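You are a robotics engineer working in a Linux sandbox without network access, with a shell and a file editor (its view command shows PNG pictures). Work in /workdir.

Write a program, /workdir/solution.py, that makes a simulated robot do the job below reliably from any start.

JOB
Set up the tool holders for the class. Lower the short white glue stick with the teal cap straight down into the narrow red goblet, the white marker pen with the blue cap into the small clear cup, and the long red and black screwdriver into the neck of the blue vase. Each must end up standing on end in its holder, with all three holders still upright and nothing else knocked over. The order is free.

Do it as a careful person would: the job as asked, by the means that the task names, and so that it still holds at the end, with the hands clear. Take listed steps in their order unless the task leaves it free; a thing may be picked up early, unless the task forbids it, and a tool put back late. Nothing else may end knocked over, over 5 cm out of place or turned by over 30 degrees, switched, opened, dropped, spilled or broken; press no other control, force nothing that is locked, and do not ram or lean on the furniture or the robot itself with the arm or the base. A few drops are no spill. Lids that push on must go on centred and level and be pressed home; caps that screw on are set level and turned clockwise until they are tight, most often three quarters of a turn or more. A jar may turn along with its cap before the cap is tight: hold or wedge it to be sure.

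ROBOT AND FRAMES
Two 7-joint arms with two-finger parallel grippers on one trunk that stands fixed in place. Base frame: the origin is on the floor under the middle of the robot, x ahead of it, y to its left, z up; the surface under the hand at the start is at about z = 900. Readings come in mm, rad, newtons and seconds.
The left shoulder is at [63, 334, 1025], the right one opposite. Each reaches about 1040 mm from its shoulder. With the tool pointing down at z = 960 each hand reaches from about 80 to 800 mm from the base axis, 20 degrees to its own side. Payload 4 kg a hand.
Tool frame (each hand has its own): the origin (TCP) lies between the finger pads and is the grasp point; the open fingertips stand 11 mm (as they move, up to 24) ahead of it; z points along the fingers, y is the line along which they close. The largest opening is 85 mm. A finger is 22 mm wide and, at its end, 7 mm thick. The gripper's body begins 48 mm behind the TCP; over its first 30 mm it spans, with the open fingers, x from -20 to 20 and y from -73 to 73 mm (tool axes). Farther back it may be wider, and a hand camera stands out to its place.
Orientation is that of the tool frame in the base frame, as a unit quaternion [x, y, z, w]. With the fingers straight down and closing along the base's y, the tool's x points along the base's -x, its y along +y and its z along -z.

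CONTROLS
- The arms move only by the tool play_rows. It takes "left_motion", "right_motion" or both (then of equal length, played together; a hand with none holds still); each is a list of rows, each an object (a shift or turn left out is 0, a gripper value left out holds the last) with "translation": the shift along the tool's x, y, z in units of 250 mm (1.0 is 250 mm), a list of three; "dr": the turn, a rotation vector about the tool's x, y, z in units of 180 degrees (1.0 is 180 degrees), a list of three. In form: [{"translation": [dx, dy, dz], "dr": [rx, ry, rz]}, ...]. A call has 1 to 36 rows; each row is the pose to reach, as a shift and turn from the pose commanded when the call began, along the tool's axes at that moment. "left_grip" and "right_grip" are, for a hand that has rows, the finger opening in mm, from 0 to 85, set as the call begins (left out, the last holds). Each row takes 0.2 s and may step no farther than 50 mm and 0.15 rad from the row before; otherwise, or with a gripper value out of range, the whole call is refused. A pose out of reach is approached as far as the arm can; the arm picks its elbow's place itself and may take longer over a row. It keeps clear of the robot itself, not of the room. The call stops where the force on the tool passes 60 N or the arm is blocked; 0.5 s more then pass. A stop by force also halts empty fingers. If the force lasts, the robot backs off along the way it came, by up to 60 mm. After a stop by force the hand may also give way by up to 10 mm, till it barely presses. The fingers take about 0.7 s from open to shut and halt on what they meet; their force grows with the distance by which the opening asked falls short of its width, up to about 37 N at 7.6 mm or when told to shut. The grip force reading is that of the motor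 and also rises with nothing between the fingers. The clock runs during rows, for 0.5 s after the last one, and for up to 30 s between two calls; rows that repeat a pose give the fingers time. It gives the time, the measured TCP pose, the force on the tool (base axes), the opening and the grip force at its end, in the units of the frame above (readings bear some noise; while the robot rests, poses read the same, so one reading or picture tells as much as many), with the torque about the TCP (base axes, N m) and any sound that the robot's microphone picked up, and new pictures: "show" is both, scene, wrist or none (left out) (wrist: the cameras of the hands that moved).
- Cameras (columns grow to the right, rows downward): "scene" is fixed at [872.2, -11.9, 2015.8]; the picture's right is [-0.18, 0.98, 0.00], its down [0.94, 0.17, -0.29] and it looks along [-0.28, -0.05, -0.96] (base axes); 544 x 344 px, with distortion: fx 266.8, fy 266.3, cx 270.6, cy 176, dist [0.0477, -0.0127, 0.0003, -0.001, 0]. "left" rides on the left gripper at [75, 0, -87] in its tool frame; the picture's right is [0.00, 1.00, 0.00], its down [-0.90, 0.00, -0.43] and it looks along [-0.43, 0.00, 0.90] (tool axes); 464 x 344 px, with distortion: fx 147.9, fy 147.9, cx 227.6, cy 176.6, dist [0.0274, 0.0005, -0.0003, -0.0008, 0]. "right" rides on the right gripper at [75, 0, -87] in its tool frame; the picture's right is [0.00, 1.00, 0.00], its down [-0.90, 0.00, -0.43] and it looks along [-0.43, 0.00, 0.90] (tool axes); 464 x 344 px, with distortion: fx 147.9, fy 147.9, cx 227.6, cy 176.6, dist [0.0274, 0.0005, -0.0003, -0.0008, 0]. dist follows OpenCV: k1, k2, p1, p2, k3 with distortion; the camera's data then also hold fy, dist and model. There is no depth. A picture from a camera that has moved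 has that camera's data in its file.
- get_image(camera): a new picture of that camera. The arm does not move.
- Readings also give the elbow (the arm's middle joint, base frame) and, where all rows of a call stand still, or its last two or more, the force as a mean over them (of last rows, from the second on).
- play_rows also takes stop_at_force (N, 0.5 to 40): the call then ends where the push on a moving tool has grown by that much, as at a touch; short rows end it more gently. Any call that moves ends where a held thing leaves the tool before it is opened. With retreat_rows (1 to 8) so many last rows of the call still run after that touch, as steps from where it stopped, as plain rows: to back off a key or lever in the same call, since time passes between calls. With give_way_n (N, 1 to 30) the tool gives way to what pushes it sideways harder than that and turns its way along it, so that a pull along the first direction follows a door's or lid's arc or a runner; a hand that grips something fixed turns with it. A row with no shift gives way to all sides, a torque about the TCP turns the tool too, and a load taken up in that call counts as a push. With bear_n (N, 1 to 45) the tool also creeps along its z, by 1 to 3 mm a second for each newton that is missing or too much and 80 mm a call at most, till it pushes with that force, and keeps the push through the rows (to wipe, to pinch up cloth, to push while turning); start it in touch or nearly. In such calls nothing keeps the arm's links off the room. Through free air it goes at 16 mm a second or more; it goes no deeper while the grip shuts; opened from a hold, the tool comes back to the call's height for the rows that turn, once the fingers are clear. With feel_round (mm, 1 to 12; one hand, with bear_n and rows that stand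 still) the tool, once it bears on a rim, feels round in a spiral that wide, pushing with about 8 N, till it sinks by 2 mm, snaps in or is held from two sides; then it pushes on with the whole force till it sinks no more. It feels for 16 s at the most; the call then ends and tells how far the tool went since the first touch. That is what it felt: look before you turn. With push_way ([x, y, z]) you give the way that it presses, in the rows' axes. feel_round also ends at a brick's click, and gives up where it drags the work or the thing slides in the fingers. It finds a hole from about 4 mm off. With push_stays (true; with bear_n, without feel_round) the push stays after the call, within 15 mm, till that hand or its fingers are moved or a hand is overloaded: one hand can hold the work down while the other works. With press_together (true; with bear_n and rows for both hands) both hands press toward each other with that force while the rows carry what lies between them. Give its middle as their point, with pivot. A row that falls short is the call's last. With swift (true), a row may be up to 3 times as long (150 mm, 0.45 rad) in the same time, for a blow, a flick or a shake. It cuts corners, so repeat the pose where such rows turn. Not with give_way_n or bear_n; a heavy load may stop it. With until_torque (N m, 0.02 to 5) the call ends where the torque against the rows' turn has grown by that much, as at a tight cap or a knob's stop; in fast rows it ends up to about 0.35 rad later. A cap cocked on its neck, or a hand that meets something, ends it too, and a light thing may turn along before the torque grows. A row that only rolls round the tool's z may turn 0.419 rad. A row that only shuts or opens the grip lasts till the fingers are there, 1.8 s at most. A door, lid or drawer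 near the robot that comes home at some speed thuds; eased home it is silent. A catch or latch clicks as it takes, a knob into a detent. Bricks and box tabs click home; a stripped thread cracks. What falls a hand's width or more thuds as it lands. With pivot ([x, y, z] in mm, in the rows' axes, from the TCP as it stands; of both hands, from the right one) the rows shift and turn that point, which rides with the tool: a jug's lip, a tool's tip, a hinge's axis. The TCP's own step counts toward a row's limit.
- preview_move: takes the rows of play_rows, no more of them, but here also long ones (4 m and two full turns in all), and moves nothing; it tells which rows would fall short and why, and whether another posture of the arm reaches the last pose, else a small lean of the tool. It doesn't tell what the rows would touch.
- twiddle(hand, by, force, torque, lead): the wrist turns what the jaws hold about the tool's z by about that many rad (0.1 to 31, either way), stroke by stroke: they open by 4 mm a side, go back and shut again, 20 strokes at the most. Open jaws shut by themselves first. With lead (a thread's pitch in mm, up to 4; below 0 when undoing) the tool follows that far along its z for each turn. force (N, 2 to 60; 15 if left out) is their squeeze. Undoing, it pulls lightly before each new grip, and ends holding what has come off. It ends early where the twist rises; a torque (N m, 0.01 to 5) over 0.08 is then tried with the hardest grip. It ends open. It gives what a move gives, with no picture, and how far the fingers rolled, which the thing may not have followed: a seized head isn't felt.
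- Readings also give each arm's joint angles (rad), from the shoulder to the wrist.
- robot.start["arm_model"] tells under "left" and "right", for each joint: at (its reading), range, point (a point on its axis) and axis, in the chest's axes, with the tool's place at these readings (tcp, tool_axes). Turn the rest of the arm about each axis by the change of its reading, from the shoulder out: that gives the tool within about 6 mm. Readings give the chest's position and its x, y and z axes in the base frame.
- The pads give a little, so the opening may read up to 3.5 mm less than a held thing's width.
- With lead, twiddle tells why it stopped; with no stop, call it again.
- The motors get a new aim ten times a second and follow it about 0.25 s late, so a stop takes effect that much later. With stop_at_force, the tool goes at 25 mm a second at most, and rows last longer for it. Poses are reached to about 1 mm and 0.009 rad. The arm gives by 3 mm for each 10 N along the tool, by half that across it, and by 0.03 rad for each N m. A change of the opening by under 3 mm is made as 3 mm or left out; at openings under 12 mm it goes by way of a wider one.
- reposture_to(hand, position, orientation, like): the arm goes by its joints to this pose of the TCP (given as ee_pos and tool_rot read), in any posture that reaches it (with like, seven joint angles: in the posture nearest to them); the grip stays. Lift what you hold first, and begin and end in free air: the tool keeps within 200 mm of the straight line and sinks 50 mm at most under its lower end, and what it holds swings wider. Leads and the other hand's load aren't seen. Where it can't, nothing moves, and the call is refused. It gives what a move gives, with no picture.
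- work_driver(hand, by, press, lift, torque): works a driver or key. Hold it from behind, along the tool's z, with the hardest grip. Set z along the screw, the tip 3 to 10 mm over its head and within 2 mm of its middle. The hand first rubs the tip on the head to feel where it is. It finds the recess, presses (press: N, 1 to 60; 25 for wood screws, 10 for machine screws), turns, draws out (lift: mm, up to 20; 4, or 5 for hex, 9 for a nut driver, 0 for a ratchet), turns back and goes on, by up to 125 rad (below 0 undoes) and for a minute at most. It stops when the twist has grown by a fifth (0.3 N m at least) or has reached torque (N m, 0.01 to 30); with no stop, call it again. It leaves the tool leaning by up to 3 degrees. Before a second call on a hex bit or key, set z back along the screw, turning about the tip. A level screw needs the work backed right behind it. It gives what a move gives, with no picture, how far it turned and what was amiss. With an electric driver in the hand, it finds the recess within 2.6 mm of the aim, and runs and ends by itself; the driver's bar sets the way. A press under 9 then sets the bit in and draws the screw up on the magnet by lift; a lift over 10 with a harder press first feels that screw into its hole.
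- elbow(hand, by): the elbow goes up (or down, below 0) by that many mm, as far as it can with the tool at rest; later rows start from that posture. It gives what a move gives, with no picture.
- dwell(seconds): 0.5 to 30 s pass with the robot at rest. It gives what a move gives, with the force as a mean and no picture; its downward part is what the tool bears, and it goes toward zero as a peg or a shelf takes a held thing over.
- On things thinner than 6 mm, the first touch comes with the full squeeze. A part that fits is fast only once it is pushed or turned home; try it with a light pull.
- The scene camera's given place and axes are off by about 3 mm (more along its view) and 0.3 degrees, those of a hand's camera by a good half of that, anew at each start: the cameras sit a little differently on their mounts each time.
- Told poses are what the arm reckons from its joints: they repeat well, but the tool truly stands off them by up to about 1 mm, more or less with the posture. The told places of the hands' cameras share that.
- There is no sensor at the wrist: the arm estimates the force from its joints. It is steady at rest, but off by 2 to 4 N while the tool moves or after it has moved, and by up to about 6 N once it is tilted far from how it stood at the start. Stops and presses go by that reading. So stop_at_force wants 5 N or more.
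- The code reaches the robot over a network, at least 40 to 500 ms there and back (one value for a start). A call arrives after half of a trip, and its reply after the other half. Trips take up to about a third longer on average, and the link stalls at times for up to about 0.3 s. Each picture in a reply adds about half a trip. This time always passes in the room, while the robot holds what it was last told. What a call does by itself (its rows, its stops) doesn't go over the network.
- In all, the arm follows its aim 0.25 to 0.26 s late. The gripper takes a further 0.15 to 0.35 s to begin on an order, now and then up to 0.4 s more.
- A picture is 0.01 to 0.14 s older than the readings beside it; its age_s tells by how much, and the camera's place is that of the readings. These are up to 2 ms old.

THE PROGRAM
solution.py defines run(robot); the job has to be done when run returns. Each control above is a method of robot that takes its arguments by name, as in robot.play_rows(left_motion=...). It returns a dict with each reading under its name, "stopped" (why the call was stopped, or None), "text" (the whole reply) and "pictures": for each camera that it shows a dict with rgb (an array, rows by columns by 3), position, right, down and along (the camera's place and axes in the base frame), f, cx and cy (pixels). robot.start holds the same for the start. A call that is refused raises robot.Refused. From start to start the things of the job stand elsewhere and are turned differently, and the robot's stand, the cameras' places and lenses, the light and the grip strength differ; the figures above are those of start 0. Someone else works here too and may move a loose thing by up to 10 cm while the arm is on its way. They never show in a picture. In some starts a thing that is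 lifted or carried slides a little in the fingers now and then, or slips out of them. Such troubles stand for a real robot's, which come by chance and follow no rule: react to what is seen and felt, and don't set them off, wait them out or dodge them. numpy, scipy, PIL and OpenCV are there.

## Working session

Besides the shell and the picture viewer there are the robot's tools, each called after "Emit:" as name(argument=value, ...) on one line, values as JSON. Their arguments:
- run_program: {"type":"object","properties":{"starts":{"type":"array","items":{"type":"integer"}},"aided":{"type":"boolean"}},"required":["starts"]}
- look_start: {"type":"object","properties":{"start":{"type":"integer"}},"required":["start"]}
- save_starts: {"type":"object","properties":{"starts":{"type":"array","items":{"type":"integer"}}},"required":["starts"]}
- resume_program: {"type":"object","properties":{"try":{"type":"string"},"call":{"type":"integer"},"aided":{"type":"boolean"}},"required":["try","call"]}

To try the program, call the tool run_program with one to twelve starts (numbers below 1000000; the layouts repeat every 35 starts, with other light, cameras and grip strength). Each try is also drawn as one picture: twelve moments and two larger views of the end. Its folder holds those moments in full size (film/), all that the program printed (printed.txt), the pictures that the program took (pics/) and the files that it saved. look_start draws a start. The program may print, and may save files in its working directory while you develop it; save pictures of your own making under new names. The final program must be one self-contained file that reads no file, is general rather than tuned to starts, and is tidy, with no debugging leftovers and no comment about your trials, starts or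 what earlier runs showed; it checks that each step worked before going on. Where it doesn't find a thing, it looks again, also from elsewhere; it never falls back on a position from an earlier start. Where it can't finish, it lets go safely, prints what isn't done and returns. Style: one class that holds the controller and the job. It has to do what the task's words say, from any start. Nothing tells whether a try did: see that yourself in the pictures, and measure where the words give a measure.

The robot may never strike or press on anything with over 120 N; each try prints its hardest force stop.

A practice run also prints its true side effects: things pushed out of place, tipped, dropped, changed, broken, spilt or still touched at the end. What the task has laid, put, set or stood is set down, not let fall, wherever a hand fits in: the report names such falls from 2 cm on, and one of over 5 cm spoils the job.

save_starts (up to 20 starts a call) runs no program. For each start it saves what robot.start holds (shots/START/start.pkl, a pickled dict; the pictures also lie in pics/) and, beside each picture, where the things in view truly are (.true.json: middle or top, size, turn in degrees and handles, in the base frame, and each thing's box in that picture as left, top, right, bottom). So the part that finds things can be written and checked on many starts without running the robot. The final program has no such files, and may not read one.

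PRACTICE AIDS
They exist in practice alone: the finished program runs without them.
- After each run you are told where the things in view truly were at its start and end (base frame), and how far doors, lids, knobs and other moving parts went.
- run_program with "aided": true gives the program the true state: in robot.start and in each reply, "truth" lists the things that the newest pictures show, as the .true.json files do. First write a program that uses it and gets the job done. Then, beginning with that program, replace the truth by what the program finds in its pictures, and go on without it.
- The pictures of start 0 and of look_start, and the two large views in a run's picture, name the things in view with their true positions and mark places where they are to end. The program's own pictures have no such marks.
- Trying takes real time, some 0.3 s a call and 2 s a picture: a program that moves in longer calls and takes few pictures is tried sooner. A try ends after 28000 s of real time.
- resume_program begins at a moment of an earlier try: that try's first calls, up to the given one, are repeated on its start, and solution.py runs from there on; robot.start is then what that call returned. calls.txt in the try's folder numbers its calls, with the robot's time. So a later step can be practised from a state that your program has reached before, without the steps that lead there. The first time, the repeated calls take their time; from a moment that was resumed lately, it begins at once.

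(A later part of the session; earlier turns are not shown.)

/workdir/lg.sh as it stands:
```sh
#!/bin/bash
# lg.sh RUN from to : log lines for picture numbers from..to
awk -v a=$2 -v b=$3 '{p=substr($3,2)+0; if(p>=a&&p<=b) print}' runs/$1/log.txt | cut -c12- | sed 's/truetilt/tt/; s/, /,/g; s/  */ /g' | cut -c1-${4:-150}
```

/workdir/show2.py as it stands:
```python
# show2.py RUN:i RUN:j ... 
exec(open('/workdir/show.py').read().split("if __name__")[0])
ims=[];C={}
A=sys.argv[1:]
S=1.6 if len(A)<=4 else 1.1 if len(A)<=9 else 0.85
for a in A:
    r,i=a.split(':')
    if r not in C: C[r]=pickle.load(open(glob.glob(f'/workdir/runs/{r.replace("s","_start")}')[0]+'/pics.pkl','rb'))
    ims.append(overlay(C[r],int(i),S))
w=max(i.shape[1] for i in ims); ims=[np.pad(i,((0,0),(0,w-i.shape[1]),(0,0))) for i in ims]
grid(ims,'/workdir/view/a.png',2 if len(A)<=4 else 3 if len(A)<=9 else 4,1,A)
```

Emit:
run_program(starts=[7,0,15,17,19,20,21,22,23,25], aided=true)

```text
start 7: the program ran to its end; ended at 587 s after 303 calls; force stops 0; side effects: none; picture: runs/019_start7/film.png
truly, at the start (base frame, mm): marker pen middle [626.0, -39.0, 909.0], turned 5.0 degrees; rinsing cup middle [443.0, 182.0, 943.0], turned 43.0 degrees; glue stick middle [586.0, 23.0, 948.0], turned 94.0 degrees; faceted goblet middle [907.0, 147.0, 961.0], turned 4.0 degrees; cross screwdriver middle [401.0, -90.0, 915.0], turned 65.0 degrees; fluted vase middle [424.0, -390.0, 977.0], turned -154.0 degrees; large printer power switch middle [470.0, 317.0, 926.0], slid to 0.0 (shut 0.0, open 9.0); small toad figurine middle [547.0, 206.0, 909.0], turned 26.0 degrees; cracked printed ball middle [538.0, 245.0, 917.0], turned 109.0 degrees; gnome figurine middle [572.0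, -155.0, 937.0], turned -105.0 degrees; owl figurine middle [568.0, -101.0, 930.0], turned -80.0 degrees; cracked beehive figurine middle [610.0, 150.0, 922.0], turned 52.0 degrees; penguin figurine middle [569.0, -211.0, 927.0], turned -70.0 degrees; toad figurine middle [614.0, 217.0, 920.0], turned -105.0 degrees; fox figurine middle [567.0, -271.0, 925.0], turned -100.0 degrees
truly, at the end (base frame, mm): marker pen middle [443.0, 182.0, 972.0], turned 143.0 degrees; rinsing cup middle [443.0, 182.0, 943.0], turned 43.0 degrees; glue stick middle [908.0, 148.0, 989.0], turned 89.0 degrees; faceted goblet middle [907.0, 147.0, 961.0], turned 4.0 degrees; cross screwdriver middle [421.0, -389.0, 1034.0], turned -150.0 degrees; fluted vase middle [425.0, -390.0, 977.0], turned -155.0 degrees; model dial middle [440.0, 526.0, 936.0], turned to 0.0 degrees (shut -45.0, open 45.0); gold build plate middle [574.0, 443.0, 982.0], turned -90.0 degrees; print bed middle [575.0, 443.0, 975.0], slid to 0.0 (shut 0.0, open 210.0); cracked printed ball middle [538.0, 245.0, 917.0], turned 109.0 degrees
truly, parts that move: large printer power switch slides from 0 (shut) to 9 (open) mm: 0 at the start, 0 to 0 on the way, 0 at the end; print bed slides from 0 (shut) to 210 (open) mm: 0 at the start, 0 to 0 on the way, 0 at the end; model dial turns from -45 (shut) to 45 (open) degrees: 0 at the start, 0 to 0 on the way, 0 at the end; print button slides from 0 (shut) to 2 (open) mm: -0 at the start, -0 to -0 on the way, -0 at the end; large printer heat button slides from 0 (shut) to 2 (open) mm: -0 at the start, -0 to -0 on the way, -0 at the end; print head slides from -110 (shut) to 115 (open) mm: 0 at the start, 0 to 0 on the way, 0 at the end; small spray bottle trigger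 turns from 0 (shut) to 20 (open) degrees: -0 at the start, -0 to -0 on the way, -0 at the end

start 0: the program ran to its end; ended at 381 s after 241 calls; force stops 0; side effects: none; picture: runs/019_start0/film.png
truly, at the start (base frame, mm): marker pen middle [627.0, -38.0, 909.0], turned -174.0 degrees; rinsing cup middle [568.0, 67.0, 943.0], turned -47.0 degrees; glue stick middle [711.0, 17.0, 948.0], turned 161.0 degrees; faceted goblet middle [963.0, 110.0, 961.0], turned 125.0 degrees; cross screwdriver middle [389.0, -120.0, 915.0], turned 122.0 degrees; fluted vase middle [520.0, -298.0, 977.0], turned -177.0 degrees; gnome figurine middle [622.0, -155.0, 937.0], turned -105.0 degrees; large printer power switch middle [520.0, 317.0, 926.0], slid to 0.0 (shut 0.0, open 9.0); owl figurine middle [618.0, -101.0, 930.0], turned -80.0 degrees; small toad figurine middle [597.0, 206.0, 909.0], turned 26.0 degrees; cracked printed ball middle [588.0, 245.0, 917.0], turned 109.0 degrees; penguin figurine middle [619.0, -211.0, 927.0], turned -70.0 degrees; fox figurine middle [617.0, -271.0, 925.0], turned -100.0 degrees; cracked beehive figurine middle [660.0, 150.0, 922.0], turned 52.0 degrees
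truly, at the end (base frame, mm): marker pen middle [568.0, 64.0, 972.0], turned 84.0 degrees; rinsing cup middle [568.0, 67.0, 943.0], turned -47.0 degrees; glue stick middle [964.0, 110.0, 989.0], turned -150.0 degrees; faceted goblet middle [963.0, 110.0, 961.0], turned 125.0 degrees; cross screwdriver middle [518.0, -295.0, 1036.0], turned 130.0 degrees; fluted vase middle [520.0, -298.0, 977.0], turned -177.0 degrees; large printer power switch middle [520.0, 317.0, 926.0], slid to 0.0 (shut 0.0, open 9.0); model dial middle [490.0, 526.0, 936.0], turned to 0.0 degrees (shut -45.0, open 45.0)
truly, parts that move: large printer power switch slides from 0 (shut) to 9 (open) mm: 0 at the start, 0 to 0 on the way, 0 at the end; model dial turns from -45 (shut) to 45 (open) degrees: 0 at the start, 0 to 0 on the way, 0 at the end; print bed slides from 0 (shut) to 210 (open) mm: 0 at the start, 0 to 0 on the way, 0 at the end; large printer heat button slides from 0 (shut) to 2 (open) mm: -0 at the start, -0 to -0 on the way, -0 at the end; print button slides from 0 (shut) to 2 (open) mm: -0 at the start, -0 to -0 on the way, -0 at the end; small spray bottle trigger turns from 0 (shut) to 20 (open) degrees: -0 at the start, -0 to -0 on the way, -0 at the end

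start 15: the program ran to its end; ended at 492 s after 323 calls; force stops 0; side effects: none; picture: runs/019_start15/film.png
truly, at the start (base frame, mm): marker pen middle [637.0, -20.0, 909.0], turned -27.0 degrees; rinsing cup middle [501.0, 54.0, 943.0], turned -51.0 degrees; glue stick middle [602.0, 68.0, 948.0], turned 173.0 degrees; faceted goblet middle [967.0, 49.0, 961.0], turned 0.0 degrees; cross screwdriver middle [411.0, -104.0, 915.0], turned -45.0 degrees; fluted vase middle [445.0, -414.0, 977.0], turned 8.0 degrees; large printer power switch middle [520.0, 317.0, 926.0], slid to 0.0 (shut 0.0, open 9.0); cracked printed ball middle [588.0, 245.0, 917.0], turned 109.0 degrees; small toad figurine middle [597.0, 206.0, 909.0], turned 26.0 degrees; gnome figurine middle [622.0, -155.0, 937.0], turned -105.0 degrees; cracked beehive figurine middle [660.0, 150.0, 922.0], turned 52.0 degrees
truly, at the end (base frame, mm): marker pen middle [500.0, 58.0, 971.0], turned 20.0 degrees; rinsing cup middle [501.0, 54.0, 943.0], turned -51.0 degrees; glue stick middle [966.0, 48.0, 989.0], turned -108.0 degrees; faceted goblet middle [967.0, 49.0, 961.0], turned 0.0 degrees; cross screwdriver middle [407.0, -358.0, 1034.0], turned -179.0 degrees; fluted vase middle [411.0, -358.0, 977.0], turned 8.0 degrees
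truly, parts that move: large printer power switch slides from 0 (shut) to 9 (open) mm: 0 at the start, 0 to 0 on the way, 0 at the end; model dial turns from -45 (shut) to 45 (open) degrees: 0 at the start, 0 to 0 on the way, 0 at the end; large printer heat button slides from 0 (shut) to 2 (open) mm: -0 at the start, -0 to -0 on the way, -0 at the end; print bed slides from 0 (shut) to 210 (open) mm: 0 at the start, 0 to 0 on the way, 0 at the end; print button slides from 0 (shut) to 2 (open) mm: -0 at the start, -0 to -0 on the way, -0 at the end; small spray bottle trigger turns from 0 (shut) to 20 (open) degrees: -0 at the start, -0 to -0 on the way, -0 at the end
  271  437 p46  Setback: the marker slipped out of the fingers
  318  485 p53  Setback: the marker can't be brought to its place as it is held

start 17: the program ran to its end; ended at 401 s after 263 calls; force stops 0; side effects: none; picture: runs/019_start17/film.png
truly, at the start (base frame, mm): marker pen middle [423.0, 134.0, 909.0], turned -91.0 degrees; rinsing cup middle [461.0, -9.0, 943.0], turned 112.0 degrees; glue stick middle [869.0, -137.0, 948.0], turned 91.0 degrees; faceted goblet middle [784.0, 47.0, 961.0], turned -160.0 degrees; cross screwdriver middle [397.0, -283.0, 915.0], turned 116.0 degrees; fluted vase middle [416.0, -516.0, 977.0], turned -10.0 degrees; small toad figurine middle [547.0, 206.0, 909.0], turned 26.0 degrees; cracked printed ball middle [538.0, 245.0, 917.0], turned 109.0 degrees; large printer power switch middle [470.0, 317.0, 926.0], slid to 0.0 (shut 0.0, open 9.0); gnome figurine middle [572.0, -155.0, 937.0], turned -105.0 degrees; penguin figurine middle [569.0, -211.0, 927.0], turned -70.0 degrees; fox figurine middle [567.0, -271.0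, 925.0], turned -100.0 degrees; cracked beehive figurine middle [610.0, 150.0, 922.0], turned 52.0 degrees; chick figurine middle [572.0, -320.0, 920.0], turned -60.0 degrees; owl figurine middle [568.0, -101.0, 930.0], turned -80.0 degrees; toad figurine middle [614.0, 217.0, 920.0], turned -105.0 degrees
truly, at the end (base frame, mm): marker pen middle [459.0, -8.0, 972.0], turned -41.0 degrees; rinsing cup middle [461.0, -9.0, 943.0], turned 112.0 degrees; glue stick middle [786.0, 47.0, 989.0], turned 112.0 degrees; faceted goblet middle [784.0, 47.0, 961.0], turned -160.0 degrees; cross screwdriver middle [415.0, -513.0, 1036.0], turned 102.0 degrees; fluted vase middle [416.0, -517.0, 977.0], turned -10.0 degrees; large printer heat button middle [432.0, 381.0, 924.0], slid to -0.0 (shut 0.0, open 2.0); large printer power switch middle [470.0, 317.0, 926.0], slid to 0.0 (shut 0.0, open 9.0); model dial middle [440.0, 526.0, 936.0], turned to 0.0 degrees (shut -45.0, open 45.0); gold build plate middle [574.0, 443.0, 982.0], turned -90.0 degrees; print bed middle [575.0, 443.0, 975.0], slid to 0.0 (shut 0.0, open 210.0); cracked printed ball middle [538.0, 245.0, 917.0], turned 109.0 degrees
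truly, parts that move: large printer power switch slides from 0 (shut) to 9 (open) mm: 0 at the start, 0 to 0 on the way, 0 at the end; print bed slides from 0 (shut) to 210 (open) mm: 0 at the start, 0 to 0 on the way, 0 at the end; model dial turns from -45 (shut) to 45 (open) degrees: 0 at the start, 0 to 0 on the way, 0 at the end; print button slides from 0 (shut) to 2 (open) mm: -0 at the start, -0 to -0 on the way, -0 at the end; large printer heat button slides from 0 (shut) to 2 (open) mm: -0 at the start, -0 to -0 on the way, -0 at the end; small spray bottle trigger turns from 0 (shut) to 20 (open) degrees: -0 at the start, -0 to -0 on the way, -0 at the end; print head slides from -110 (shut) to 115 (open) mm: 0 at the start, 0 to 0 on the way, 0 at the end; kitchen scale tare button slides from 0 (shut) to 2 (open) mm: -0 at the start, -0 to -0 on the way, -0 at the end
  241  412 p45  Setback: the marker slipped out of the fingers

start 19: the program ran to its end; ended at 373 s after 224 calls; force stops 0; side effects: none; picture: runs/019_start19/film.png
truly, at the start (base frame, mm): marker pen middle [569.0, -4.0, 909.0], turned -6.0 degrees; rinsing cup middle [443.0, -17.0, 943.0], turned 11.0 degrees; glue stick middle [886.0, -133.0, 948.0], turned 143.0 degrees; faceted goblet middle [842.0, 44.0, 961.0], turned -177.0 degrees; cross screwdriver middle [419.0, -146.0, 915.0], turned 1.0 degrees; fluted vase middle [442.0, -236.0, 977.0], turned 89.0 degrees; small toad figurine middle [547.0, 206.0, 909.0], turned 26.0 degrees; cracked printed ball middle [538.0, 245.0, 917.0], turned 109.0 degrees; large printer power switch middle [470.0, 317.0, 926.0], slid to 0.0 (shut 0.0, open 9.0); gnome figurine middle [572.0, -155.0, 937.0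], turned -105.0 degrees; cracked beehive figurine middle [610.0, 150.0, 922.0], turned 52.0 degrees; penguin figurine middle [569.0, -211.0, 927.0], turned -70.0 degrees; fox figurine middle [567.0, -271.0, 925.0], turned -100.0 degrees; owl figurine middle [568.0, -101.0, 930.0], turned -80.0 degrees; toad figurine middle [614.0, 217.0, 920.0], turned -105.0 degrees; chick figurine middle [572.0, -320.0, 920.0], turned -60.0 degrees
truly, at the end (base frame, mm): marker pen middle [436.0, -14.0, 972.0], turned -58.0 degrees; rinsing cup middle [443.0, -17.0, 943.0], turned 11.0 degrees; glue stick middle [842.0, 44.0, 989.0], turned 149.0 degrees; faceted goblet middle [842.0, 45.0, 961.0], turned -177.0 degrees; cross screwdriver middle [441.0, -232.0, 1036.0], turned 101.0 degrees; fluted vase middle [442.0, -236.0, 977.0], turned 89.0 degrees; model dial middle [440.0, 526.0, 936.0], turned to 0.0 degrees (shut -45.0, open 45.0); gold build plate middle [574.0, 443.0, 982.0], turned -90.0 degrees; print bed middle [575.0, 443.0, 975.0], slid to 0.0 (shut 0.0, open 210.0); cracked printed ball middle [538.0, 245.0, 917.0], turned 109.0 degrees
truly, parts that move: large printer power switch slides from 0 (shut) to 9 (open) mm: 0 at the start, 0 to 0 on the way, 0 at the end; large printer heat button slides from 0 (shut) to 2 (open) mm: -0 at the start, -0 to -0 on the way, -0 at the end; model dial turns from -45 (shut) to 45 (open) degrees: 0 at the start, 0 to 0 on the way, 0 at the end; print bed slides from 0 (shut) to 210 (open) mm: 0 at the start, 0 to 0 on the way, 0 at the end; print button slides from 0 (shut) to 2 (open) mm: -0 at the start, -0 to -0 on the way, -0 at the end; small spray bottle trigger turns from 0 (shut) to 20 (open) degrees: -0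 at the start, -0 to -0 on the way, -0 at the end

start 20: the program ran to its end; ended at 509 s after 265 calls; force stops 0; side effects: none; picture: runs/019_start20/film.png
truly, at the start (base frame, mm): marker pen middle [609.0, -24.0, 909.0], turned -17.0 degrees; rinsing cup middle [396.0, 50.0, 943.0], turned 137.0 degrees; glue stick middle [618.0, -94.0, 948.0], turned 17.0 degrees; faceted goblet middle [872.0, 63.0, 961.0], turned 108.0 degrees; cross screwdriver middle [312.0, -208.0, 915.0], turned 32.0 degrees; fluted vase middle [357.0, -390.0, 977.0], turned 60.0 degrees; large printer power switch middle [420.0, 267.0, 926.0], slid to 0.0 (shut 0.0, open 9.0); cracked printed ball middle [488.0, 195.0, 917.0], turned 109.0 degrees; small toad figurine middle [497.0, 156.0, 909.0], turned 26.0 degrees; gnome figurine middle [522.0, -205.0, 937.0], turned -105.0 degrees; owl figurine middle [518.0, -151.0, 930.0], turned -80.0 degrees; print button middle [382.0, 303.0, 924.0], slid to -0.0 (shut 0.0, open 2.0); cracked beehive figurine middle [560.0, 100.0, 922.0], turned 52.0 degrees; penguin figurine middle [519.0, -261.0, 927.0], turned -70.0 degrees; toad figurine middle [564.0, 167.0, 920.0], turned -105.0 degrees; yellow filament strand middle [642.0, 376.0, 1249.0]
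truly, at the end (base frame, mm): marker pen middle [398.0, 52.0, 972.0], turned -124.0 degrees; rinsing cup middle [396.0, 50.0, 943.0], turned 137.0 degrees; glue stick middle [872.0, 61.0, 989.0], turned 21.0 degrees; faceted goblet middle [872.0, 63.0, 961.0], turned 108.0 degrees; cross screwdriver middle [359.0, -388.0, 1034.0], turned 50.0 degrees; fluted vase middle [357.0, -391.0, 977.0], turned 59.0 degrees; model dial middle [390.0, 476.0, 936.0], turned to 0.0 degrees (shut -45.0, open 45.0); gold build plate middle [524.0, 393.0, 982.0], turned -90.0 degrees; print bed middle [525.0, 393.0, 975.0], slid to 0.0 (shut 0.0, open 210.0); fox figurine middle [517.0, -321.0, 925.0], turned -100.0 degrees; chick figurine middle [522.0, -370.0, 920.0], turned -60.0 degrees; yellow filament strand middle [642.0, 376.0, 1249.0]; penguin figurine middle [519.0, -261.0, 927.0], turned -70.0 degrees; cracked printed ball middle [488.0, 195.0, 917.0], turned 109.0 degrees; gnome figurine middle [522.0, -205.0, 937.0], turned -105.0 degrees
truly, parts that move: large printer power switch slides from 0 (shut) to 9 (open) mm: 0 at the start, 0 to 0 on the way, 0 at the end; print button slides from 0 (shut) to 2 (open) mm: -0 at the start, -0 to -0 on the way, -0 at the end; large printer heat button slides from 0 (shut) to 2 (open) mm: -0 at the start, -0 to -0 on the way, -0 at the end; print bed slides from 0 (shut) to 210 (open) mm: 0 at the start, 0 to 0 on the way, 0 at the end; model dial turns from -45 (shut) to 45 (open) degrees: 0 at the start, 0 to 0 on the way, 0 at the end; print head slides from -110 (shut) to 115 (open) mm: 0 at the start, 0 to 0 on the way, 0 at the end; small spray bottle trigger turns from 0 (shut) to 20 (open) degrees: -0 at the start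, -0 to -0 on the way, -0 at the end
  310  463 p45  Setback: something has been moved

start 21: the program ran to its end; ended at 402 s after 229 calls; force stops 0; side effects: none; picture: runs/019_start21/film.png
truly, at the start (base frame, mm): marker pen middle [741.0, 9.0, 909.0], turned 2.0 degrees; rinsing cup middle [469.0, 5.0, 943.0], turned 94.0 degrees; glue stick middle [765.0, 72.0, 948.0], turned -1.0 degrees; faceted goblet middle [916.0, -98.0, 961.0], turned 112.0 degrees; cross screwdriver middle [384.0, -145.0, 915.0], turned -32.0 degrees; fluted vase middle [402.0, -492.0, 977.0], turned -170.0 degrees; small toad figurine middle [547.0, 206.0, 909.0], turned 26.0 degrees; cracked printed ball middle [538.0, 245.0, 917.0], turned 109.0 degrees; large printer power switch middle [470.0, 317.0, 926.0], slid to 0.0 (shut 0.0, open 9.0); cracked beehive figurine middle [610.0, 150.0, 922.0], turned 52.0 degrees; gnome figurine middle [572.0, -155.0, 937.0], turned -105.0 degrees; owl figurine middle [568.0, -101.0, 930.0], turned -80.0 degrees; toad figurine middle [614.0, 217.0, 920.0], turned -105.0 degrees; penguin figurine middle [569.0, -211.0, 927.0], turned -70.0 degrees; fox figurine middle [567.0, -271.0, 925.0], turned -100.0 degrees
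truly, at the end (base frame, mm): marker pen middle [469.0, 4.0, 972.0], turned 29.0 degrees; rinsing cup middle [469.0, 5.0, 943.0], turned 94.0 degrees; glue stick middle [917.0, -98.0, 989.0], turned -23.0 degrees; faceted goblet middle [916.0, -98.0, 961.0], turned 112.0 degrees; cross screwdriver middle [398.0, -493.0, 1036.0], turned -165.0 degrees; fluted vase middle [402.0, -492.0, 977.0], turned -170.0 degrees; large printer heat button middle [432.0, 381.0, 924.0], slid to -0.0 (shut 0.0, open 2.0); large printer power switch middle [470.0, 317.0, 926.0], slid to 0.0 (shut 0.0, open 9.0); model dial middle [440.0, 526.0, 936.0], turned to 0.0 degrees (shut -45.0, open 45.0); gold build plate middle [574.0, 443.0, 982.0], turned -90.0 degrees; print bed middle [575.0, 443.0, 975.0], slid to 0.0 (shut 0.0, open 210.0); cracked printed ball middle [538.0, 245.0, 917.0], turned 109.0 degrees
truly, parts that move: large printer power switch slides from 0 (shut) to 9 (open) mm: 0 at the start, 0 to 0 on the way, 0 at the end; print bed slides from 0 (shut) to 210 (open) mm: 0 at the start, 0 to 0 on the way, 0 at the end; model dial turns from -45 (shut) to 45 (open) degrees: 0 at the start, 0 to 0 on the way, 0 at the end; large printer heat button slides from 0 (shut) to 2 (open) mm: -0 at the start, -0 to -0 on the way, -0 at the end; print head slides from -110 (shut) to 115 (open) mm: 0 at the start, 0 to 0 on the way, 0 at the end; small spray bottle trigger turns from 0 (shut) to 20 (open) degrees: -0 at the start, -0 to -0 on the way, -0 at the end; kitchen scale tare button slides from 0 (shut) to 2 (open) mm: -0 at the start, -0 to -0 on the way, -0 at the end

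start 22: the program ran to its end; ended at 427 s after 271 calls; force stops 0; side effects: none; picture: runs/019_start22/film.png
truly, at the start (base frame, mm): marker pen middle [466.0, 173.0, 909.0], turned -26.0 degrees; rinsing cup middle [465.0, 26.0, 943.0], turned -2.0 degrees; glue stick middle [657.0, 43.0, 948.0], turned -137.0 degrees; faceted goblet middle [914.0, 131.0, 961.0], turned -62.0 degrees; cross screwdriver middle [410.0, -60.0, 915.0], turned 0.0 degrees; fluted vase middle [407.0, -176.0, 977.0], turned -137.0 degrees; gnome figurine middle [572.0, -105.0, 937.0], turned -105.0 degrees; owl figurine middle [568.0, -51.0, 930.0], turned -80.0 degrees; penguin figurine middle [569.0, -161.0, 927.0], turned -70.0 degrees; large printer power switch middle [470.0, 367.0, 926.0], slid to 0.0 (shut 0.0, open 9.0); fox figurine middle [567.0, -221.0, 925.0], turned -100.0 degrees; cracked printed ball middle [538.0, 295.0, 917.0], turned 109.0 degrees; small toad figurine middle [547.0, 256.0, 909.0], turned 26.0 degrees; chick figurine middle [572.0, -270.0, 920.0], turned -60.0 degrees; cracked beehive figurine middle [610.0, 200.0, 922.0], turned 52.0 degrees; large printer heat button middle [432.0, 431.0, 924.0], slid to -0.0 (shut 0.0, open 2.0)
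truly, at the end (base frame, mm): marker pen middle [465.0, 24.0, 972.0], turned 129.0 degrees; rinsing cup middle [465.0, 26.0, 943.0], turned -2.0 degrees; glue stick middle [915.0, 131.0, 989.0], turned -102.0 degrees; faceted goblet middle [914.0, 131.0, 961.0], turned -62.0 degrees; cross screwdriver middle [405.0, -173.0, 1036.0], turned 124.0 degrees; fluted vase middle [407.0, -176.0, 977.0], turned -137.0 degrees; cracked printed ball middle [538.0, 295.0, 917.0], turned 109.0 degrees; gold build plate middle [574.0, 493.0, 982.0], turned -90.0 degrees; print bed middle [575.0, 493.0, 975.0], slid to 0.0 (shut 0.0, open 210.0); small toad figurine middle [547.0, 256.0, 909.0], turned 26.0 degrees
truly, parts that move: large printer power switch slides from 0 (shut) to 9 (open) mm: 0 at the start, 0 to 0 on the way, 0 at the end; large printer heat button slides from 0 (shut) to 2 (open) mm: -0 at the start, -0 to -0 on the way, -0 at the end; model dial turns from -45 (shut) to 45 (open) degrees: 0 at the start, 0 to 0 on the way, 0 at the end; print bed slides from 0 (shut) to 210 (open) mm: 0 at the start, 0 to 0 on the way, 0 at the end; print button slides from 0 (shut) to 2 (open) mm: -0 at the start, -0 to -0 on the way, -0 at the end; print head slides from -110 (shut) to 115 (open) mm: 0 at the start, 0 to 0 on the way, 0 at the end; small spray bottle trigger turns from 0 (shut) to 20 (open) degrees: -0 at the start, -0 to -0 on the way, -0 at the end
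  261  458 p47  Setback: something has been moved

start 23: the program ran to its end; ended at 359 s after 237 calls; force stops 0; side effects: none; picture: runs/019_start23/film.png
truly, at the start (base frame, mm): marker pen middle [485.0, -79.0, 909.0], turned -167.0 degrees; rinsing cup middle [451.0, 34.0, 943.0], turned -64.0 degrees; glue stick middle [739.0, -22.0, 948.0], turned -94.0 degrees; faceted goblet middle [921.0, -32.0, 961.0], turned -116.0 degrees; cross screwdriver middle [445.0, -253.0, 915.0], turned 129.0 degrees; fluted vase middle [415.0, -421.0, 977.0], turned 167.0 degrees; large printer power switch middle [470.0, 267.0, 926.0], slid to 0.0 (shut 0.0, open 9.0); cracked printed ball middle [538.0, 195.0, 917.0], turned 109.0 degrees; small toad figurine middle [547.0, 156.0, 909.0], turned 26.0 degrees; print button middle [432.0, 303.0, 924.0], slid to -0.0 (shut 0.0, open 2.0); large printer heat button middle [432.0, 331.0, 924.0], slid to -0.0 (shut 0.0, open 2.0); cracked beehive figurine middle [610.0, 100.0, 922.0], turned 52.0 degrees; gnome figurine middle [572.0, -205.0, 937.0], turned -105.0 degrees; toad figurine middle [614.0, 167.0, 920.0], turned -105.0 degrees; owl figurine middle [568.0, -151.0, 930.0], turned -80.0 degrees; penguin figurine middle [569.0, -261.0, 927.0], turned -70.0 degrees
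truly, at the end (base frame, mm): marker pen middle [451.0, 36.0, 972.0], turned 139.0 degrees; rinsing cup middle [451.0, 34.0, 943.0], turned -64.0 degrees; glue stick middle [922.0, -33.0, 989.0], turned -130.0 degrees; faceted goblet middle [921.0, -32.0, 961.0], turned -116.0 degrees; cross screwdriver middle [414.0, -417.0, 1036.0], turned 100.0 degrees; fluted vase middle [415.0, -421.0, 977.0], turned 167.0 degrees; large printer heat button middle [432.0, 331.0, 924.0], slid to -0.0 (shut 0.0, open 2.0); model dial middle [440.0, 476.0, 936.0], turned to 0.0 degrees (shut -45.0, open 45.0); large printer power switch middle [470.0, 267.0, 926.0], slid to 0.0 (shut 0.0, open 9.0); gold build plate middle [574.0, 393.0, 982.0], turned -90.0 degrees; print bed middle [575.0, 393.0, 975.0], slid to 0.0 (shut 0.0, open 210.0)
truly, parts that move: large printer power switch slides from 0 (shut) to 9 (open) mm: 0 at the start, 0 to 0 on the way, 0 at the end; print button slides from 0 (shut) to 2 (open) mm: -0 at the start, -0 to -0 on the way, -0 at the end; large printer heat button slides from 0 (shut) to 2 (open) mm: -0 at the start, -0 to -0 on the way, -0 at the end; model dial turns from -45 (shut) to 45 (open) degrees: 0 at the start, 0 to 0 on the way, 0 at the end; print bed slides from 0 (shut) to 210 (open) mm: 0 at the start, 0 to 0 on the way, 0 at the end; print head slides from -110 (shut) to 115 (open) mm: 0 at the start, 0 to 0 on the way, 0 at the end; small spray bottle trigger turns from 0 (shut) to 20 (open) degrees: -0 at the start, -0 to -0 on the way, -0 at the end

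start 25: the program ran to its end; ended at 430 s after 279 calls; force stops 0; side effects: none; picture: runs/019_start25/film.png
truly, at the start (base frame, mm): marker pen middle [653.0, 15.0, 909.0], turned -13.0 degrees; rinsing cup middle [448.0, 174.0, 943.0], turned 7.0 degrees; glue stick middle [792.0, 57.0, 948.0], turned -132.0 degrees; faceted goblet middle [916.0, 95.0, 961.0], turned -58.0 degrees; cross screwdriver middle [408.0, -93.0, 915.0], turned -10.0 degrees; fluted vase middle [439.0, -391.0, 977.0], turned 36.0 degrees; large printer power switch middle [470.0, 367.0, 926.0], slid to 0.0 (shut 0.0, open 9.0); cracked printed ball middle [538.0, 295.0, 917.0], turned 109.0 degrees; small toad figurine middle [547.0, 256.0, 909.0], turned 26.0 degrees; gnome figurine middle [572.0, -105.0, 937.0], turned -105.0 degrees; penguin figurine middle [569.0, -161.0, 927.0], turned -70.0 degrees; cracked beehive figurine middle [610.0, 200.0, 922.0], turned 52.0 degrees; fox figurine middle [567.0, -221.0, 925.0], turned -100.0 degrees; large printer heat button middle [432.0, 431.0, 924.0], slid to -0.0 (shut 0.0, open 2.0); chick figurine middle [572.0, -270.0, 920.0], turned -60.0 degrees; owl figurine middle [568.0, -51.0, 930.0], turned -80.0 degrees
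truly, at the end (base frame, mm): marker pen middle [446.0, 173.0, 971.0], turned 44.0 degrees; rinsing cup middle [448.0, 174.0, 943.0], turned 7.0 degrees; glue stick middle [915.0, 94.0, 989.0], turned -129.0 degrees; faceted goblet middle [916.0, 95.0, 961.0], turned -58.0 degrees; cross screwdriver middle [439.0, -387.0, 1036.0], turned 82.0 degrees; fluted vase middle [439.0, -391.0, 977.0], turned 36.0 degrees; print button middle [432.0, 403.0, 924.0], slid to -0.0 (shut 0.0, open 2.0); large printer heat button middle [432.0, 431.0, 924.0], slid to -0.0 (shut 0.0, open 2.0); large printer power switch middle [470.0, 367.0, 926.0], slid to 0.0 (shut 0.0, open 9.0); model dial middle [440.0, 576.0, 936.0], turned to 0.0 degrees (shut -45.0, open 45.0); cracked printed ball middle [538.0, 295.0, 917.0], turned 109.0 degrees; gold build plate middle [574.0, 493.0, 982.0], turned -90.0 degrees; print bed middle [575.0, 493.0, 975.0], slid to 0.0 (shut 0.0, open 210.0)
truly, parts that move: large printer power switch slides from 0 (shut) to 9 (open) mm: 0 at the start, 0 to 0 on the way, 0 at the end; large printer heat button slides from 0 (shut) to 2 (open) mm: -0 at the start, -0 to -0 on the way, -0 at the end; print bed slides from 0 (shut) to 210 (open) mm: 0 at the start, 0 to 0 on the way, 0 at the end; model dial turns from -45 (shut) to 45 (open) degrees: 0 at the start, 0 to 0 on the way, 0 at the end; print button slides from 0 (shut) to 2 (open) mm: -0 at the start, -0 to -0 on the way, -0 at the end; print head slides from -110 (shut) to 115 (open) mm: 0 at the start, 0 to 0 on the way, 0 at the end; small spray bottle trigger turns from 0 (shut) to 20 (open) degrees: -0 at the start, -0 to -0 on the way, -0 at the end
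  323  504 p58  Setback: something has been moved
```

```bash
cd /workdir; cut -c1-150 runs/019_start7/log.txt | grep -v "stays\|find " | head -70; sed -n 1,3p runs/018_start7/calls.txt; grep -n "dwell" runs/018_start7/calls.txt | head; grep -n "Setback" runs/018_start7/log.txt | head -3
```

```text
   67   55 p14   mount [-0.3, 1.2, 1.5]
  130  108 p28   mount [0.9, -0.0, -2.1]
  130  322 p28   plan glue stick left hold 89 h36 p30 x-0.9 goblet [909, 145, 941] cost 6.5
  179  355 p29    spot goblet True 1 0.85/1.0 at [907, 146, 962] tilt 0 ERR [0.4, -0.9, 0.6] truetilt 0
  189  362 p30    spot goblet True 2 0.82/2.0 at [908, 147, 961] tilt 0 ERR [0.9, -0.1, 0.2] truetilt 0
  189  362 p30    stowedfit 0.03/0.70 at [922, 165, 994] tilt 19 ERR [335.9, 142.5, 46.5] truetilt 0
  189  364 p30   plan glue stick left hold 89 h24 p30 x-0.9 goblet [908, 147, 941] cost 5.8
  197  371 p31    spot glue stick True 1 0.88/1.0 at [587, 23, 948] tilt 0 ERR [0.5, 0.2, -0.1] truetilt 0
  203  377 p32    spot glue stick True 2 0.86/2.0 at [586, 23, 948] tilt 0 ERR [-0.4, 0.4, 0.4] truetilt 0
  203  378 p32   plan glue stick left hold 89 h12 p30 x-0.9 goblet [908, 147, 941] cost 5.6
  228  397 p34    grip 24.9 25.8
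  231  401 p35    held 0.62/0.78 at [585, 23, 1019] tilt 1 ERR [0.1, -0.5, 0.8] truetilt 1 moved 1.2 w 24.9
  231  401 p35    carry [[677, -3, 1122], [762, 17, 1152], [838, 59, 1168], [898, 145, 1158]] dq 1.0
  240  413 p36    held 0.76/0.78 at [908, 147, 1110] tilt 0 ERR [-0.5, -0.1, 0.5] truetilt 0 moved 0.4 w 24.9
  245  421 p38    held 0.78/0.78 at [908, 147, 1084] tilt 0 ERR [-0.5, -0.9, 0.3] truetilt 0 moved 0.5 w 24.9
  261  438 p39  advanced glue stick False
  264  442 p40    spot goblet True 1 0.87/0.9 at [906, 146, 961] tilt 0 ERR [-1.0, -0.7, 0.1] truetilt 0
  276  452 p41    spot goblet True 2 0.82/1.7 at [907, 147, 961] tilt 0 ERR [0.4, -0.3, -0.0] truetilt 0
  276  452 p41    stowedfit 0.81/0.62 at [911, 146, 988] tilt 6 ERR [3.3, -2.5, -1.0] truetilt 0
  276  452 p41  advanced glue stick True
  276  453 p41   plan marker None
  284  460 p42    spot cup True 1 0.77/0.8 at [444, 183, 942] tilt 0 ERR [0.7, 1.4, -0.8] truetilt 0
  290  467 p43    spot cup True 2 0.80/1.6 at [443, 182, 944] tilt 0 ERR [0.2, 0.3, 0.6] truetilt 0
  290  467 p43    stowedfit 0.12/2.00 at [435, 159, 980] tilt 17 ERR [-190.9, 197.8, 71.2] truetilt 0
  290  467 p43   plan marker None
  297  473 p44    spot marker True 1 0.84/1.0 at [625, -39, 909] tilt 90 ERR [-0.5, 0.2, 0.1] truetilt 0
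  307  482 p45    spot marker True 2 0.85/2.0 at [625, -39, 909] tilt 90 ERR [-0.7, -0.1, -0.4] truetilt 0
  307  483 p45   plan marker None
  307  504 p45   plan marker right hold 67 h5 p90 x0.0 bench [464, -301, 909] cost 9.2
  356  541 p47    grip 16.5 25.7
  359  544 p48    held 0.51/0.48 at [626, -41, 978] tilt 90 ERR [0.1, 0.1, -0.6] truetilt 1 moved 1.6 w 16.5
  359  544 p48    carry [[540, -51, 1072], [491, -93, 1087], [459, -148, 1073], [464, -235, 997]] dq 1.3
  369  557 p49    held 0.74/0.48 at [464, -234, 979] tilt 90 ERR [-1.5, -1.2, -0.3] truetilt 0 moved 0.8 w 16.5
  371  562 p51    held 0.74/0.47 at [464, -234, 963] tilt 90 ERR [-2.1, -1.6, -0.0] truetilt 1 moved 0.3 w 16.5
  383  572 p51  advanced marker False
  383  574 p51   plan marker right hold 106 h-90 p40 x0.8 cup [443, 182, 905] cost 3.7
  390  580 p52    spot cup True 1 0.69/0.6 at [444, 183, 942] tilt 0 ERR [1.4, 0.8, -0.7] truetilt 0
  397  586 p53    spot cup True 2 0.67/1.5 at [443, 182, 943] tilt 0 ERR [-0.5, -0.1, 0.0] truetilt 0
  397  586 p53    stowedfit 0.12/2.00 at [425, 167, 966] tilt 37 ERR [-40.8, 398.6, 56.6] truetilt 0
  397  588 p53   plan marker right hold 106 h-90 p40 x0.8 cup [443, 182, 905] cost 3.6
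  408  597 p54    spot marker True 1 0.91/1.0 at [465, -234, 909] tilt 90 ERR [-1.1, -1.8, 0.2] truetilt 0
  415  603 p55    spot marker True 2 0.91/2.0 at [465, -234, 909] tilt 90 ERR [-1.3, -2.1, 0.1] truetilt 0
  415  604 p55   plan marker right hold 106 h-90 p40 x0.8 cup [443, 182, 905] cost 3.3
  435  620 p57    grip 20.5 25.4
  437  624 p58    held 0.81/0.75 at [464, -234, 979] tilt 90 ERR [-0.8, -1.2, 0.6] truetilt 0 moved 1.1 w 20.5
  437  624 p58    carry [[457, -90, 1066], [451, -5, 1109], [444, 80, 1139], [438, 165, 1141]] dq 0.9
  445  634 p59    held 0.75/0.75 at [443, 182, 1083] tilt 0 ERR [-0.2, -0.3, -0.1] truetilt 90 moved 0.7 w 20.5
  448  639 p61    held 0.73/0.75 at [442, 182, 1066] tilt 0 ERR [-0.7, 0.0, 0.0] truetilt 90 moved 0.6 w 20.5
  464  654 p62  advanced marker False
  470  659 p63    spot cup True 1 0.76/0.6 at [443, 183, 943] tilt 0 ERR [0.3, 0.5, -0.5] truetilt 0
  480  667 p64    spot cup True 2 0.71/1.2 at [444, 182, 942] tilt 0 ERR [0.7, -0.1, -0.7] truetilt 0
  480  667 p64    stowedfit 0.46/2.00 at [442, 184, 970] tilt 1 ERR [-0.9, 1.5, -1.8] truetilt 90
  480  667 p64  advanced marker True
  480  668 p64   plan screwdriver right hold 162 h75 p42 x0.7 vase [422, -390, 933] cost 5.3
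  489  675 p65    spot vase True 1 0.64/1.0 at [423, -390, 978] tilt 0 ERR [-1.0, -0.4, 0.6] truetilt 0
  495  680 p66    spot vase True 2 0.71/2.0 at [423, -392, 978] tilt 0 ERR [-0.6, -1.9, 0.5] truetilt 0
  495  681 p66    stowedfit 0.06/0.89 at [429, -390, 1035] tilt 11 ERR [28.2, -300.4, 120.1] truetilt 0
  495  681 p66   plan screwdriver right hold 162 h75 p42 x0.7 vase [423, -392, 933] cost 5.4
  505  689 p67    spot screwdriver True 1 0.67/1.0 at [401, -92, 913] tilt 87 ERR [0.0, -1.8, -2.0] truetilt 0
  511  695 p68    spot screwdriver True 2 0.76/2.0 at [401, -92, 913] tilt 87 ERR [0.1, -1.6, -1.9] truetilt 0
  511  695 p68   plan screwdriver right hold 162 h75 p42 x0.7 vase [423, -392, 933] cost 5.2
  535  713 p70    grip 34.3 25.8
  537  716 p71    held 0.53/0.81 at [401, -92, 983] tilt 86 ERR [-0.2, -1.7, -3.4] truetilt 0 moved 2.0 w 34.3
  537  716 p71    carry [[440, -206, 1100], [461, -260, 1171], [460, -317, 1230], [412, -383, 1261]] dq 1.3
  546  725 p72    held 0.66/0.80 at [424, -393, 1185] tilt 0 ERR [-0.2, -0.3, 1.8] truetilt 90 moved 1.4 w 34.1
  549  729 p74    held 0.69/0.82 at [424, -392, 1169] tilt 0 ERR [0.1, -0.9, 1.0] truetilt 90 moved 0.9 w 34.1
  567  744 p75  advanced screwdriver False
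  571  747 p76    spot vase True 1 0.94/0.7 at [424, -392, 977] tilt 0 ERR [-0.9, -1.5, -0.2] truetilt 0
  579  753 p77    spot vase True 2 0.88/1.5 at [424, -392, 977] tilt 0 ERR [-0.9, -1.6, 0.2] truetilt 0
  579  753 p77    stowedfit 0.63/1.16 at [425, -391, 1036] tilt 3 ERR [3.8, -2.4, 2.0] truetilt 89
1 2.3 s reposture_to
2 4.6 s reposture_to
3 6.7 s reposture_to
122:122 228.4 s dwell
471:471 845.0 s dwell
28:  233  522 p34  Setback: the glue stick slipped out of the fingers
45:  280  605 p40  Setback: there is no way to take the glue stick and bring it to its place
54:  310  651 p44  Setback: there is no way to take the glue stick and bring it to its place
```

```bash
cd /workdir && sed -n 120,132p runs/018_start7/calls.txt
```

```text
120 224.5 s play_rows
121 226.5 s play_rows
122 228.4 s dwell
123 230.7 s play_rows
124 233.2 s play_rows
125 236.9 s reposture_to
126 239.1 s reposture_to
127 239.5 s get_image
128 242.3 s reposture_to
129 244.5 s reposture_to
130 247.5 s reposture_to
131 249.8 s reposture_to
132 252.1 s reposture_to
```

Emit:
resume_program(try="018_start7", call=126, aided=true)

```text
start 7: the program ran to its end; ended at 1982 s after 971 calls; force stops 0; side effects: none; picture: runs/020_start7/film.png
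truly, at the start (base frame, mm): marker pen middle [626.0, -39.0, 909.0], turned 5.0 degrees; rinsing cup middle [443.0, 182.0, 943.0], turned 43.0 degrees; glue stick middle [586.0, 23.0, 948.0], turned 94.0 degrees; faceted goblet middle [907.0, 147.0, 961.0], turned 4.0 degrees; cross screwdriver middle [401.0, -90.0, 915.0], turned 65.0 degrees; fluted vase middle [424.0, -390.0, 977.0], turned -154.0 degrees; large printer power switch middle [470.0, 317.0, 926.0], slid to 0.0 (shut 0.0, open 9.0); small toad figurine middle [547.0, 206.0, 909.0], turned 26.0 degrees; cracked printed ball middle [538.0, 245.0, 917.0], turned 109.0 degrees; gnome figurine middle [572.0, -155.0, 937.0], turned -105.0 degrees; owl figurine middle [568.0, -101.0, 930.0], turned -80.0 degrees; cracked beehive figurine middle [610.0, 150.0, 922.0], turned 52.0 degrees; penguin figurine middle [569.0, -211.0, 927.0], turned -70.0 degrees; toad figurine middle [614.0, 217.0, 920.0], turned -105.0 degrees; fox figurine middle [567.0, -271.0, 925.0], turned -100.0 degrees
truly, at the end (base frame, mm): marker pen middle [443.0, 183.0, 971.0], turned 70.0 degrees; rinsing cup middle [443.0, 182.0, 943.0], turned 43.0 degrees; glue stick middle [1018.0, -47.0, 915.0], turned -26.0 degrees; faceted goblet middle [908.0, 147.0, 961.0], turned 3.0 degrees; cross screwdriver middle [421.0, -391.0, 1034.0], turned 171.0 degrees; fluted vase middle [424.0, -392.0, 977.0], turned -150.0 degrees; large printer heat button middle [432.0, 381.0, 924.0], slid to -0.0 (shut 0.0, open 2.0); large printer power switch middle [470.0, 317.0, 926.0], slid to 0.0 (shut 0.0, open 9.0); model dial middle [440.0, 526.0, 936.0], turned to 0.0 degrees (shut -45.0, open 45.0); gold build plate middle [574.0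, 443.0, 982.0], turned -90.0 degrees; print bed middle [575.0, 443.0, 975.0], slid to 0.0 (shut 0.0, open 210.0); cracked printed ball middle [538.0, 245.0, 917.0], turned 109.0 degrees
truly, parts that move: large printer power switch slides from 0 (shut) to 9 (open) mm: 0 at the start, 0 to 0 on the way, 0 at the end; print bed slides from 0 (shut) to 210 (open) mm: 0 at the start, 0 to 0 on the way, 0 at the end; model dial turns from -45 (shut) to 45 (open) degrees: 0 at the start, 0 to 0 on the way, 0 at the end; print head slides from -110 (shut) to 115 (open) mm: 0 at the start, 0 to 0 on the way, 0 at the end; print button slides from 0 (shut) to 2 (open) mm: -0 at the start, -0 to -0 on the way, -0 at the end; large printer heat button slides from 0 (shut) to 2 (open) mm: -0 at the start, -0 to -0 on the way, -0 at the end; small spray bottle trigger turns from 0 (shut) to 20 (open) degrees: -0 at the start, -0 to -0 on the way, -0 at the end
  451  399 p31  Setback: the glue stick slipped out of the fingers
  483  427 p37  Setback: there is no way to take the glue stick and bring it to its place
  521  457 p42  Setback: there is no way to take the glue stick and bring it to its place
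  687  608 p68  Setback: there is no way to take the glue stick and bring it to its place
  856  749 p94  Setback: there is no way to take the glue stick and bring it to its place
 1062  944 p123 Setback: the marker can't be brought to its place as it is held
 1424 1339 p168 Setback: there is no way to take the glue stick and bring it to its place
 1457 1369 p173 Setback: there is no way to take the glue stick and bring it to its place
 1629 1534 p199 Setback: there is no way to take the glue stick and bring it to its place
 1800 1691 p225 Setback: there is no way to take the glue stick and bring it to its place
 1970 1846 p252 Setback: there is no way to take the glue stick and bring it to its place
 1982 1855 p253 Not done: the glue stick wasn't seen standing in the goblet
```

```bash
cd /workdir && export OMP_NUM_THREADS=1; ./lg.sh 020_start7 25 37 210; python3 show2.py 020s7:29 020s7:30 020s7:31 020s7:32
```

```text
p25 mount [-0.3,-0.0,-2.1]
p25 find glue stick 26 [0.82,0.41,0.32] at [857,62,914] tilt 90 ERR [1.2,-1.9,1.5] tt 90
p25 find goblet 26 [0.83,0.53,0.37,0.32] at [908,145,962] tilt 0 ERR [1.0,-2.4,1.1] tt 0
p25 find marker 26 [0.83] at [626,-54,911] tilt 90 ERR [-1.3,0.3,2.9] tt 54
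p25 find cup 26 [0.76,0.53,0.53,0.48] at [443,182,943] tilt 0 ERR [0.3,-0.2,0.4] tt 0
p25 find screwdriver 26 [0.71,0.3] at [400,-90,914] tilt 87 ERR [-1.4,-0.4,-1.2] tt 0
p25 find vase 26 [0.8,0.54,0.53,0.5] at [422,-390,978] tilt 0 ERR [-2.5,0.4,1.1] tt 0
p25 plan glue stick None
p26 spot goblet True 1 0.80/1.0 at [907,145,961] tilt 0 ERR [0.2,-2.4,0.3] tt 0
p27 spot goblet True 2 0.81/2.0 at [906,144,962] tilt 0 ERR [-0.7,-2.6,0.7] tt 0
p27 stowedfit 0.03/0.61 at [915,157,988] tilt 16 ERR [59.1,92.8,75.1] tt 90
p27 plan glue stick None
p28 spot glue stick True 1 0.95/1.0 at [856,63,912] tilt 90 ERR [-0.3,-1.4,-0.7] tt 90
p29 spot glue stick True 2 0.86/2.0 at [856,62,913] tilt 90 ERR [-0.3,-1.7,-0.3] tt 90
p29 plan glue stick None
p30 stays glue stick True 0.89/1.0 at [855,63,913] tilt 90 ERR [-1.1,-1.4,-0.3] tt 90 moved 1.2
p31 stays glue stick True 0.87/1.0 at [855,62,913] tilt 90 ERR [-1.2,-1.8,-0.3] tt 90 moved 1.1
p31 grip 27.5 25.9
p31 !! play_rows stopped in row 7 (right hand): the held thing left the tool; the comma [] [0.3,-0.9,-0.3] 0.0
p31 grip 0.0 15.3
p31 !! play_rows ['right hand out of reach,approached as far as the arm can: row 5 (row 5: joint 4 at its end (1 is at the shoulder); short by 7.0 mm and 0.0 rad)'] [-0.1,-0.8,-1.4] 0.0
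p31 slide [858,24,1065] off [-1.7,0.1,-11.1] rot 0.010 F [-0.1,-0.8,-1.4] q [0.14,1.3,0.08,0.04,-1.0,1.29,1.11]
p31 Setback: the glue stick slipped out of the fingers
p31 plan glue stick None
p32 stays glue stick False 0.02/0.8 at [871,62,912] tilt 90 ERR [-146.7,109.3,-2.9] tt 87 moved 0.3
p32 spot glue stick False 1 0.02/0.9 at [871,63,912] tilt 90 ERR [-146.7,109.5,-2.9] tt 87
p32 spot goblet True 1 0.83/1.0 at [908,145,961] tilt 0 ERR [0.1,-1.7,0.2] tt 0
p33 stays glue stick False 0.02/0.8 at [873,62,912] tilt 90 ERR [-144.9,108.9,-2.9] tt 87 moved 2.1
p33 spot glue stick False 1 0.02/0.8 0.09/1.0 at [871,63,912] tilt 90 ERR [-146.7,109.5,-2.9] tt 87
p33 spot goblet True 2 0.80/2.0 at [908,145,962] tilt 0 ERR [-0.2,-2.0,0.8] tt 0
p33 stowedfit 0.03/0.70 at [922,159,995] tilt 18 ERR [-95.7,206.1,79.9] tt 87
p33 plan glue stick None
p34 stays glue stick False 0.02/1.0 at [872,63,912] tilt 90 ERR [-146.2,109.6,-2.9] tt 87 moved 0.6
p34 spot glue stick False 1 0.02/1.0 0.12/1.0 at [871,63,912] tilt 90 ERR [-146.7,109.5,-2.9] tt 87
p34 spot glue stick False 1 0.02/1.0 0.19/1.0 0.15/1.0 0.16/1.0 at [871,63,912] tilt 90 ERR [-146.7,109.5,-2.9] tt 87
p35 stays glue stick False 0.02/1.0 at [872,63,912] tilt 90 ERR [-146.2,109.8,-2.9] tt 87 moved 0.7
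p35 spot glue stick False 1 0.02/1.0 at [871,63,912] tilt 90 ERR [-146.7,109.5,-2.9] tt 87
p35 spot glue stick False 2 0.02/2.0 0.19/1.0 0.15/1.0 0.16/1.0 at [871,63,912] tilt 90 ERR [-146.7,109.5,-2.9] tt 87
p36 spot glue stick True 2 0.02/2.0 0.61/0.5 0.39/1.0 0.37/1.0 at [1012,-45,912] tilt 90 ERR [-5.8,2.0,-2.9] tt 87
p37 spot glue stick True 2 0.77/1.0 at [1020,-43,912] tilt 90 ERR [1.7,3.8,-3.0] tt 87
p37 plan glue stick None
p37 Setback: there is no way to take the glue stick and bring it to its place
p37 plan glue stick None
```

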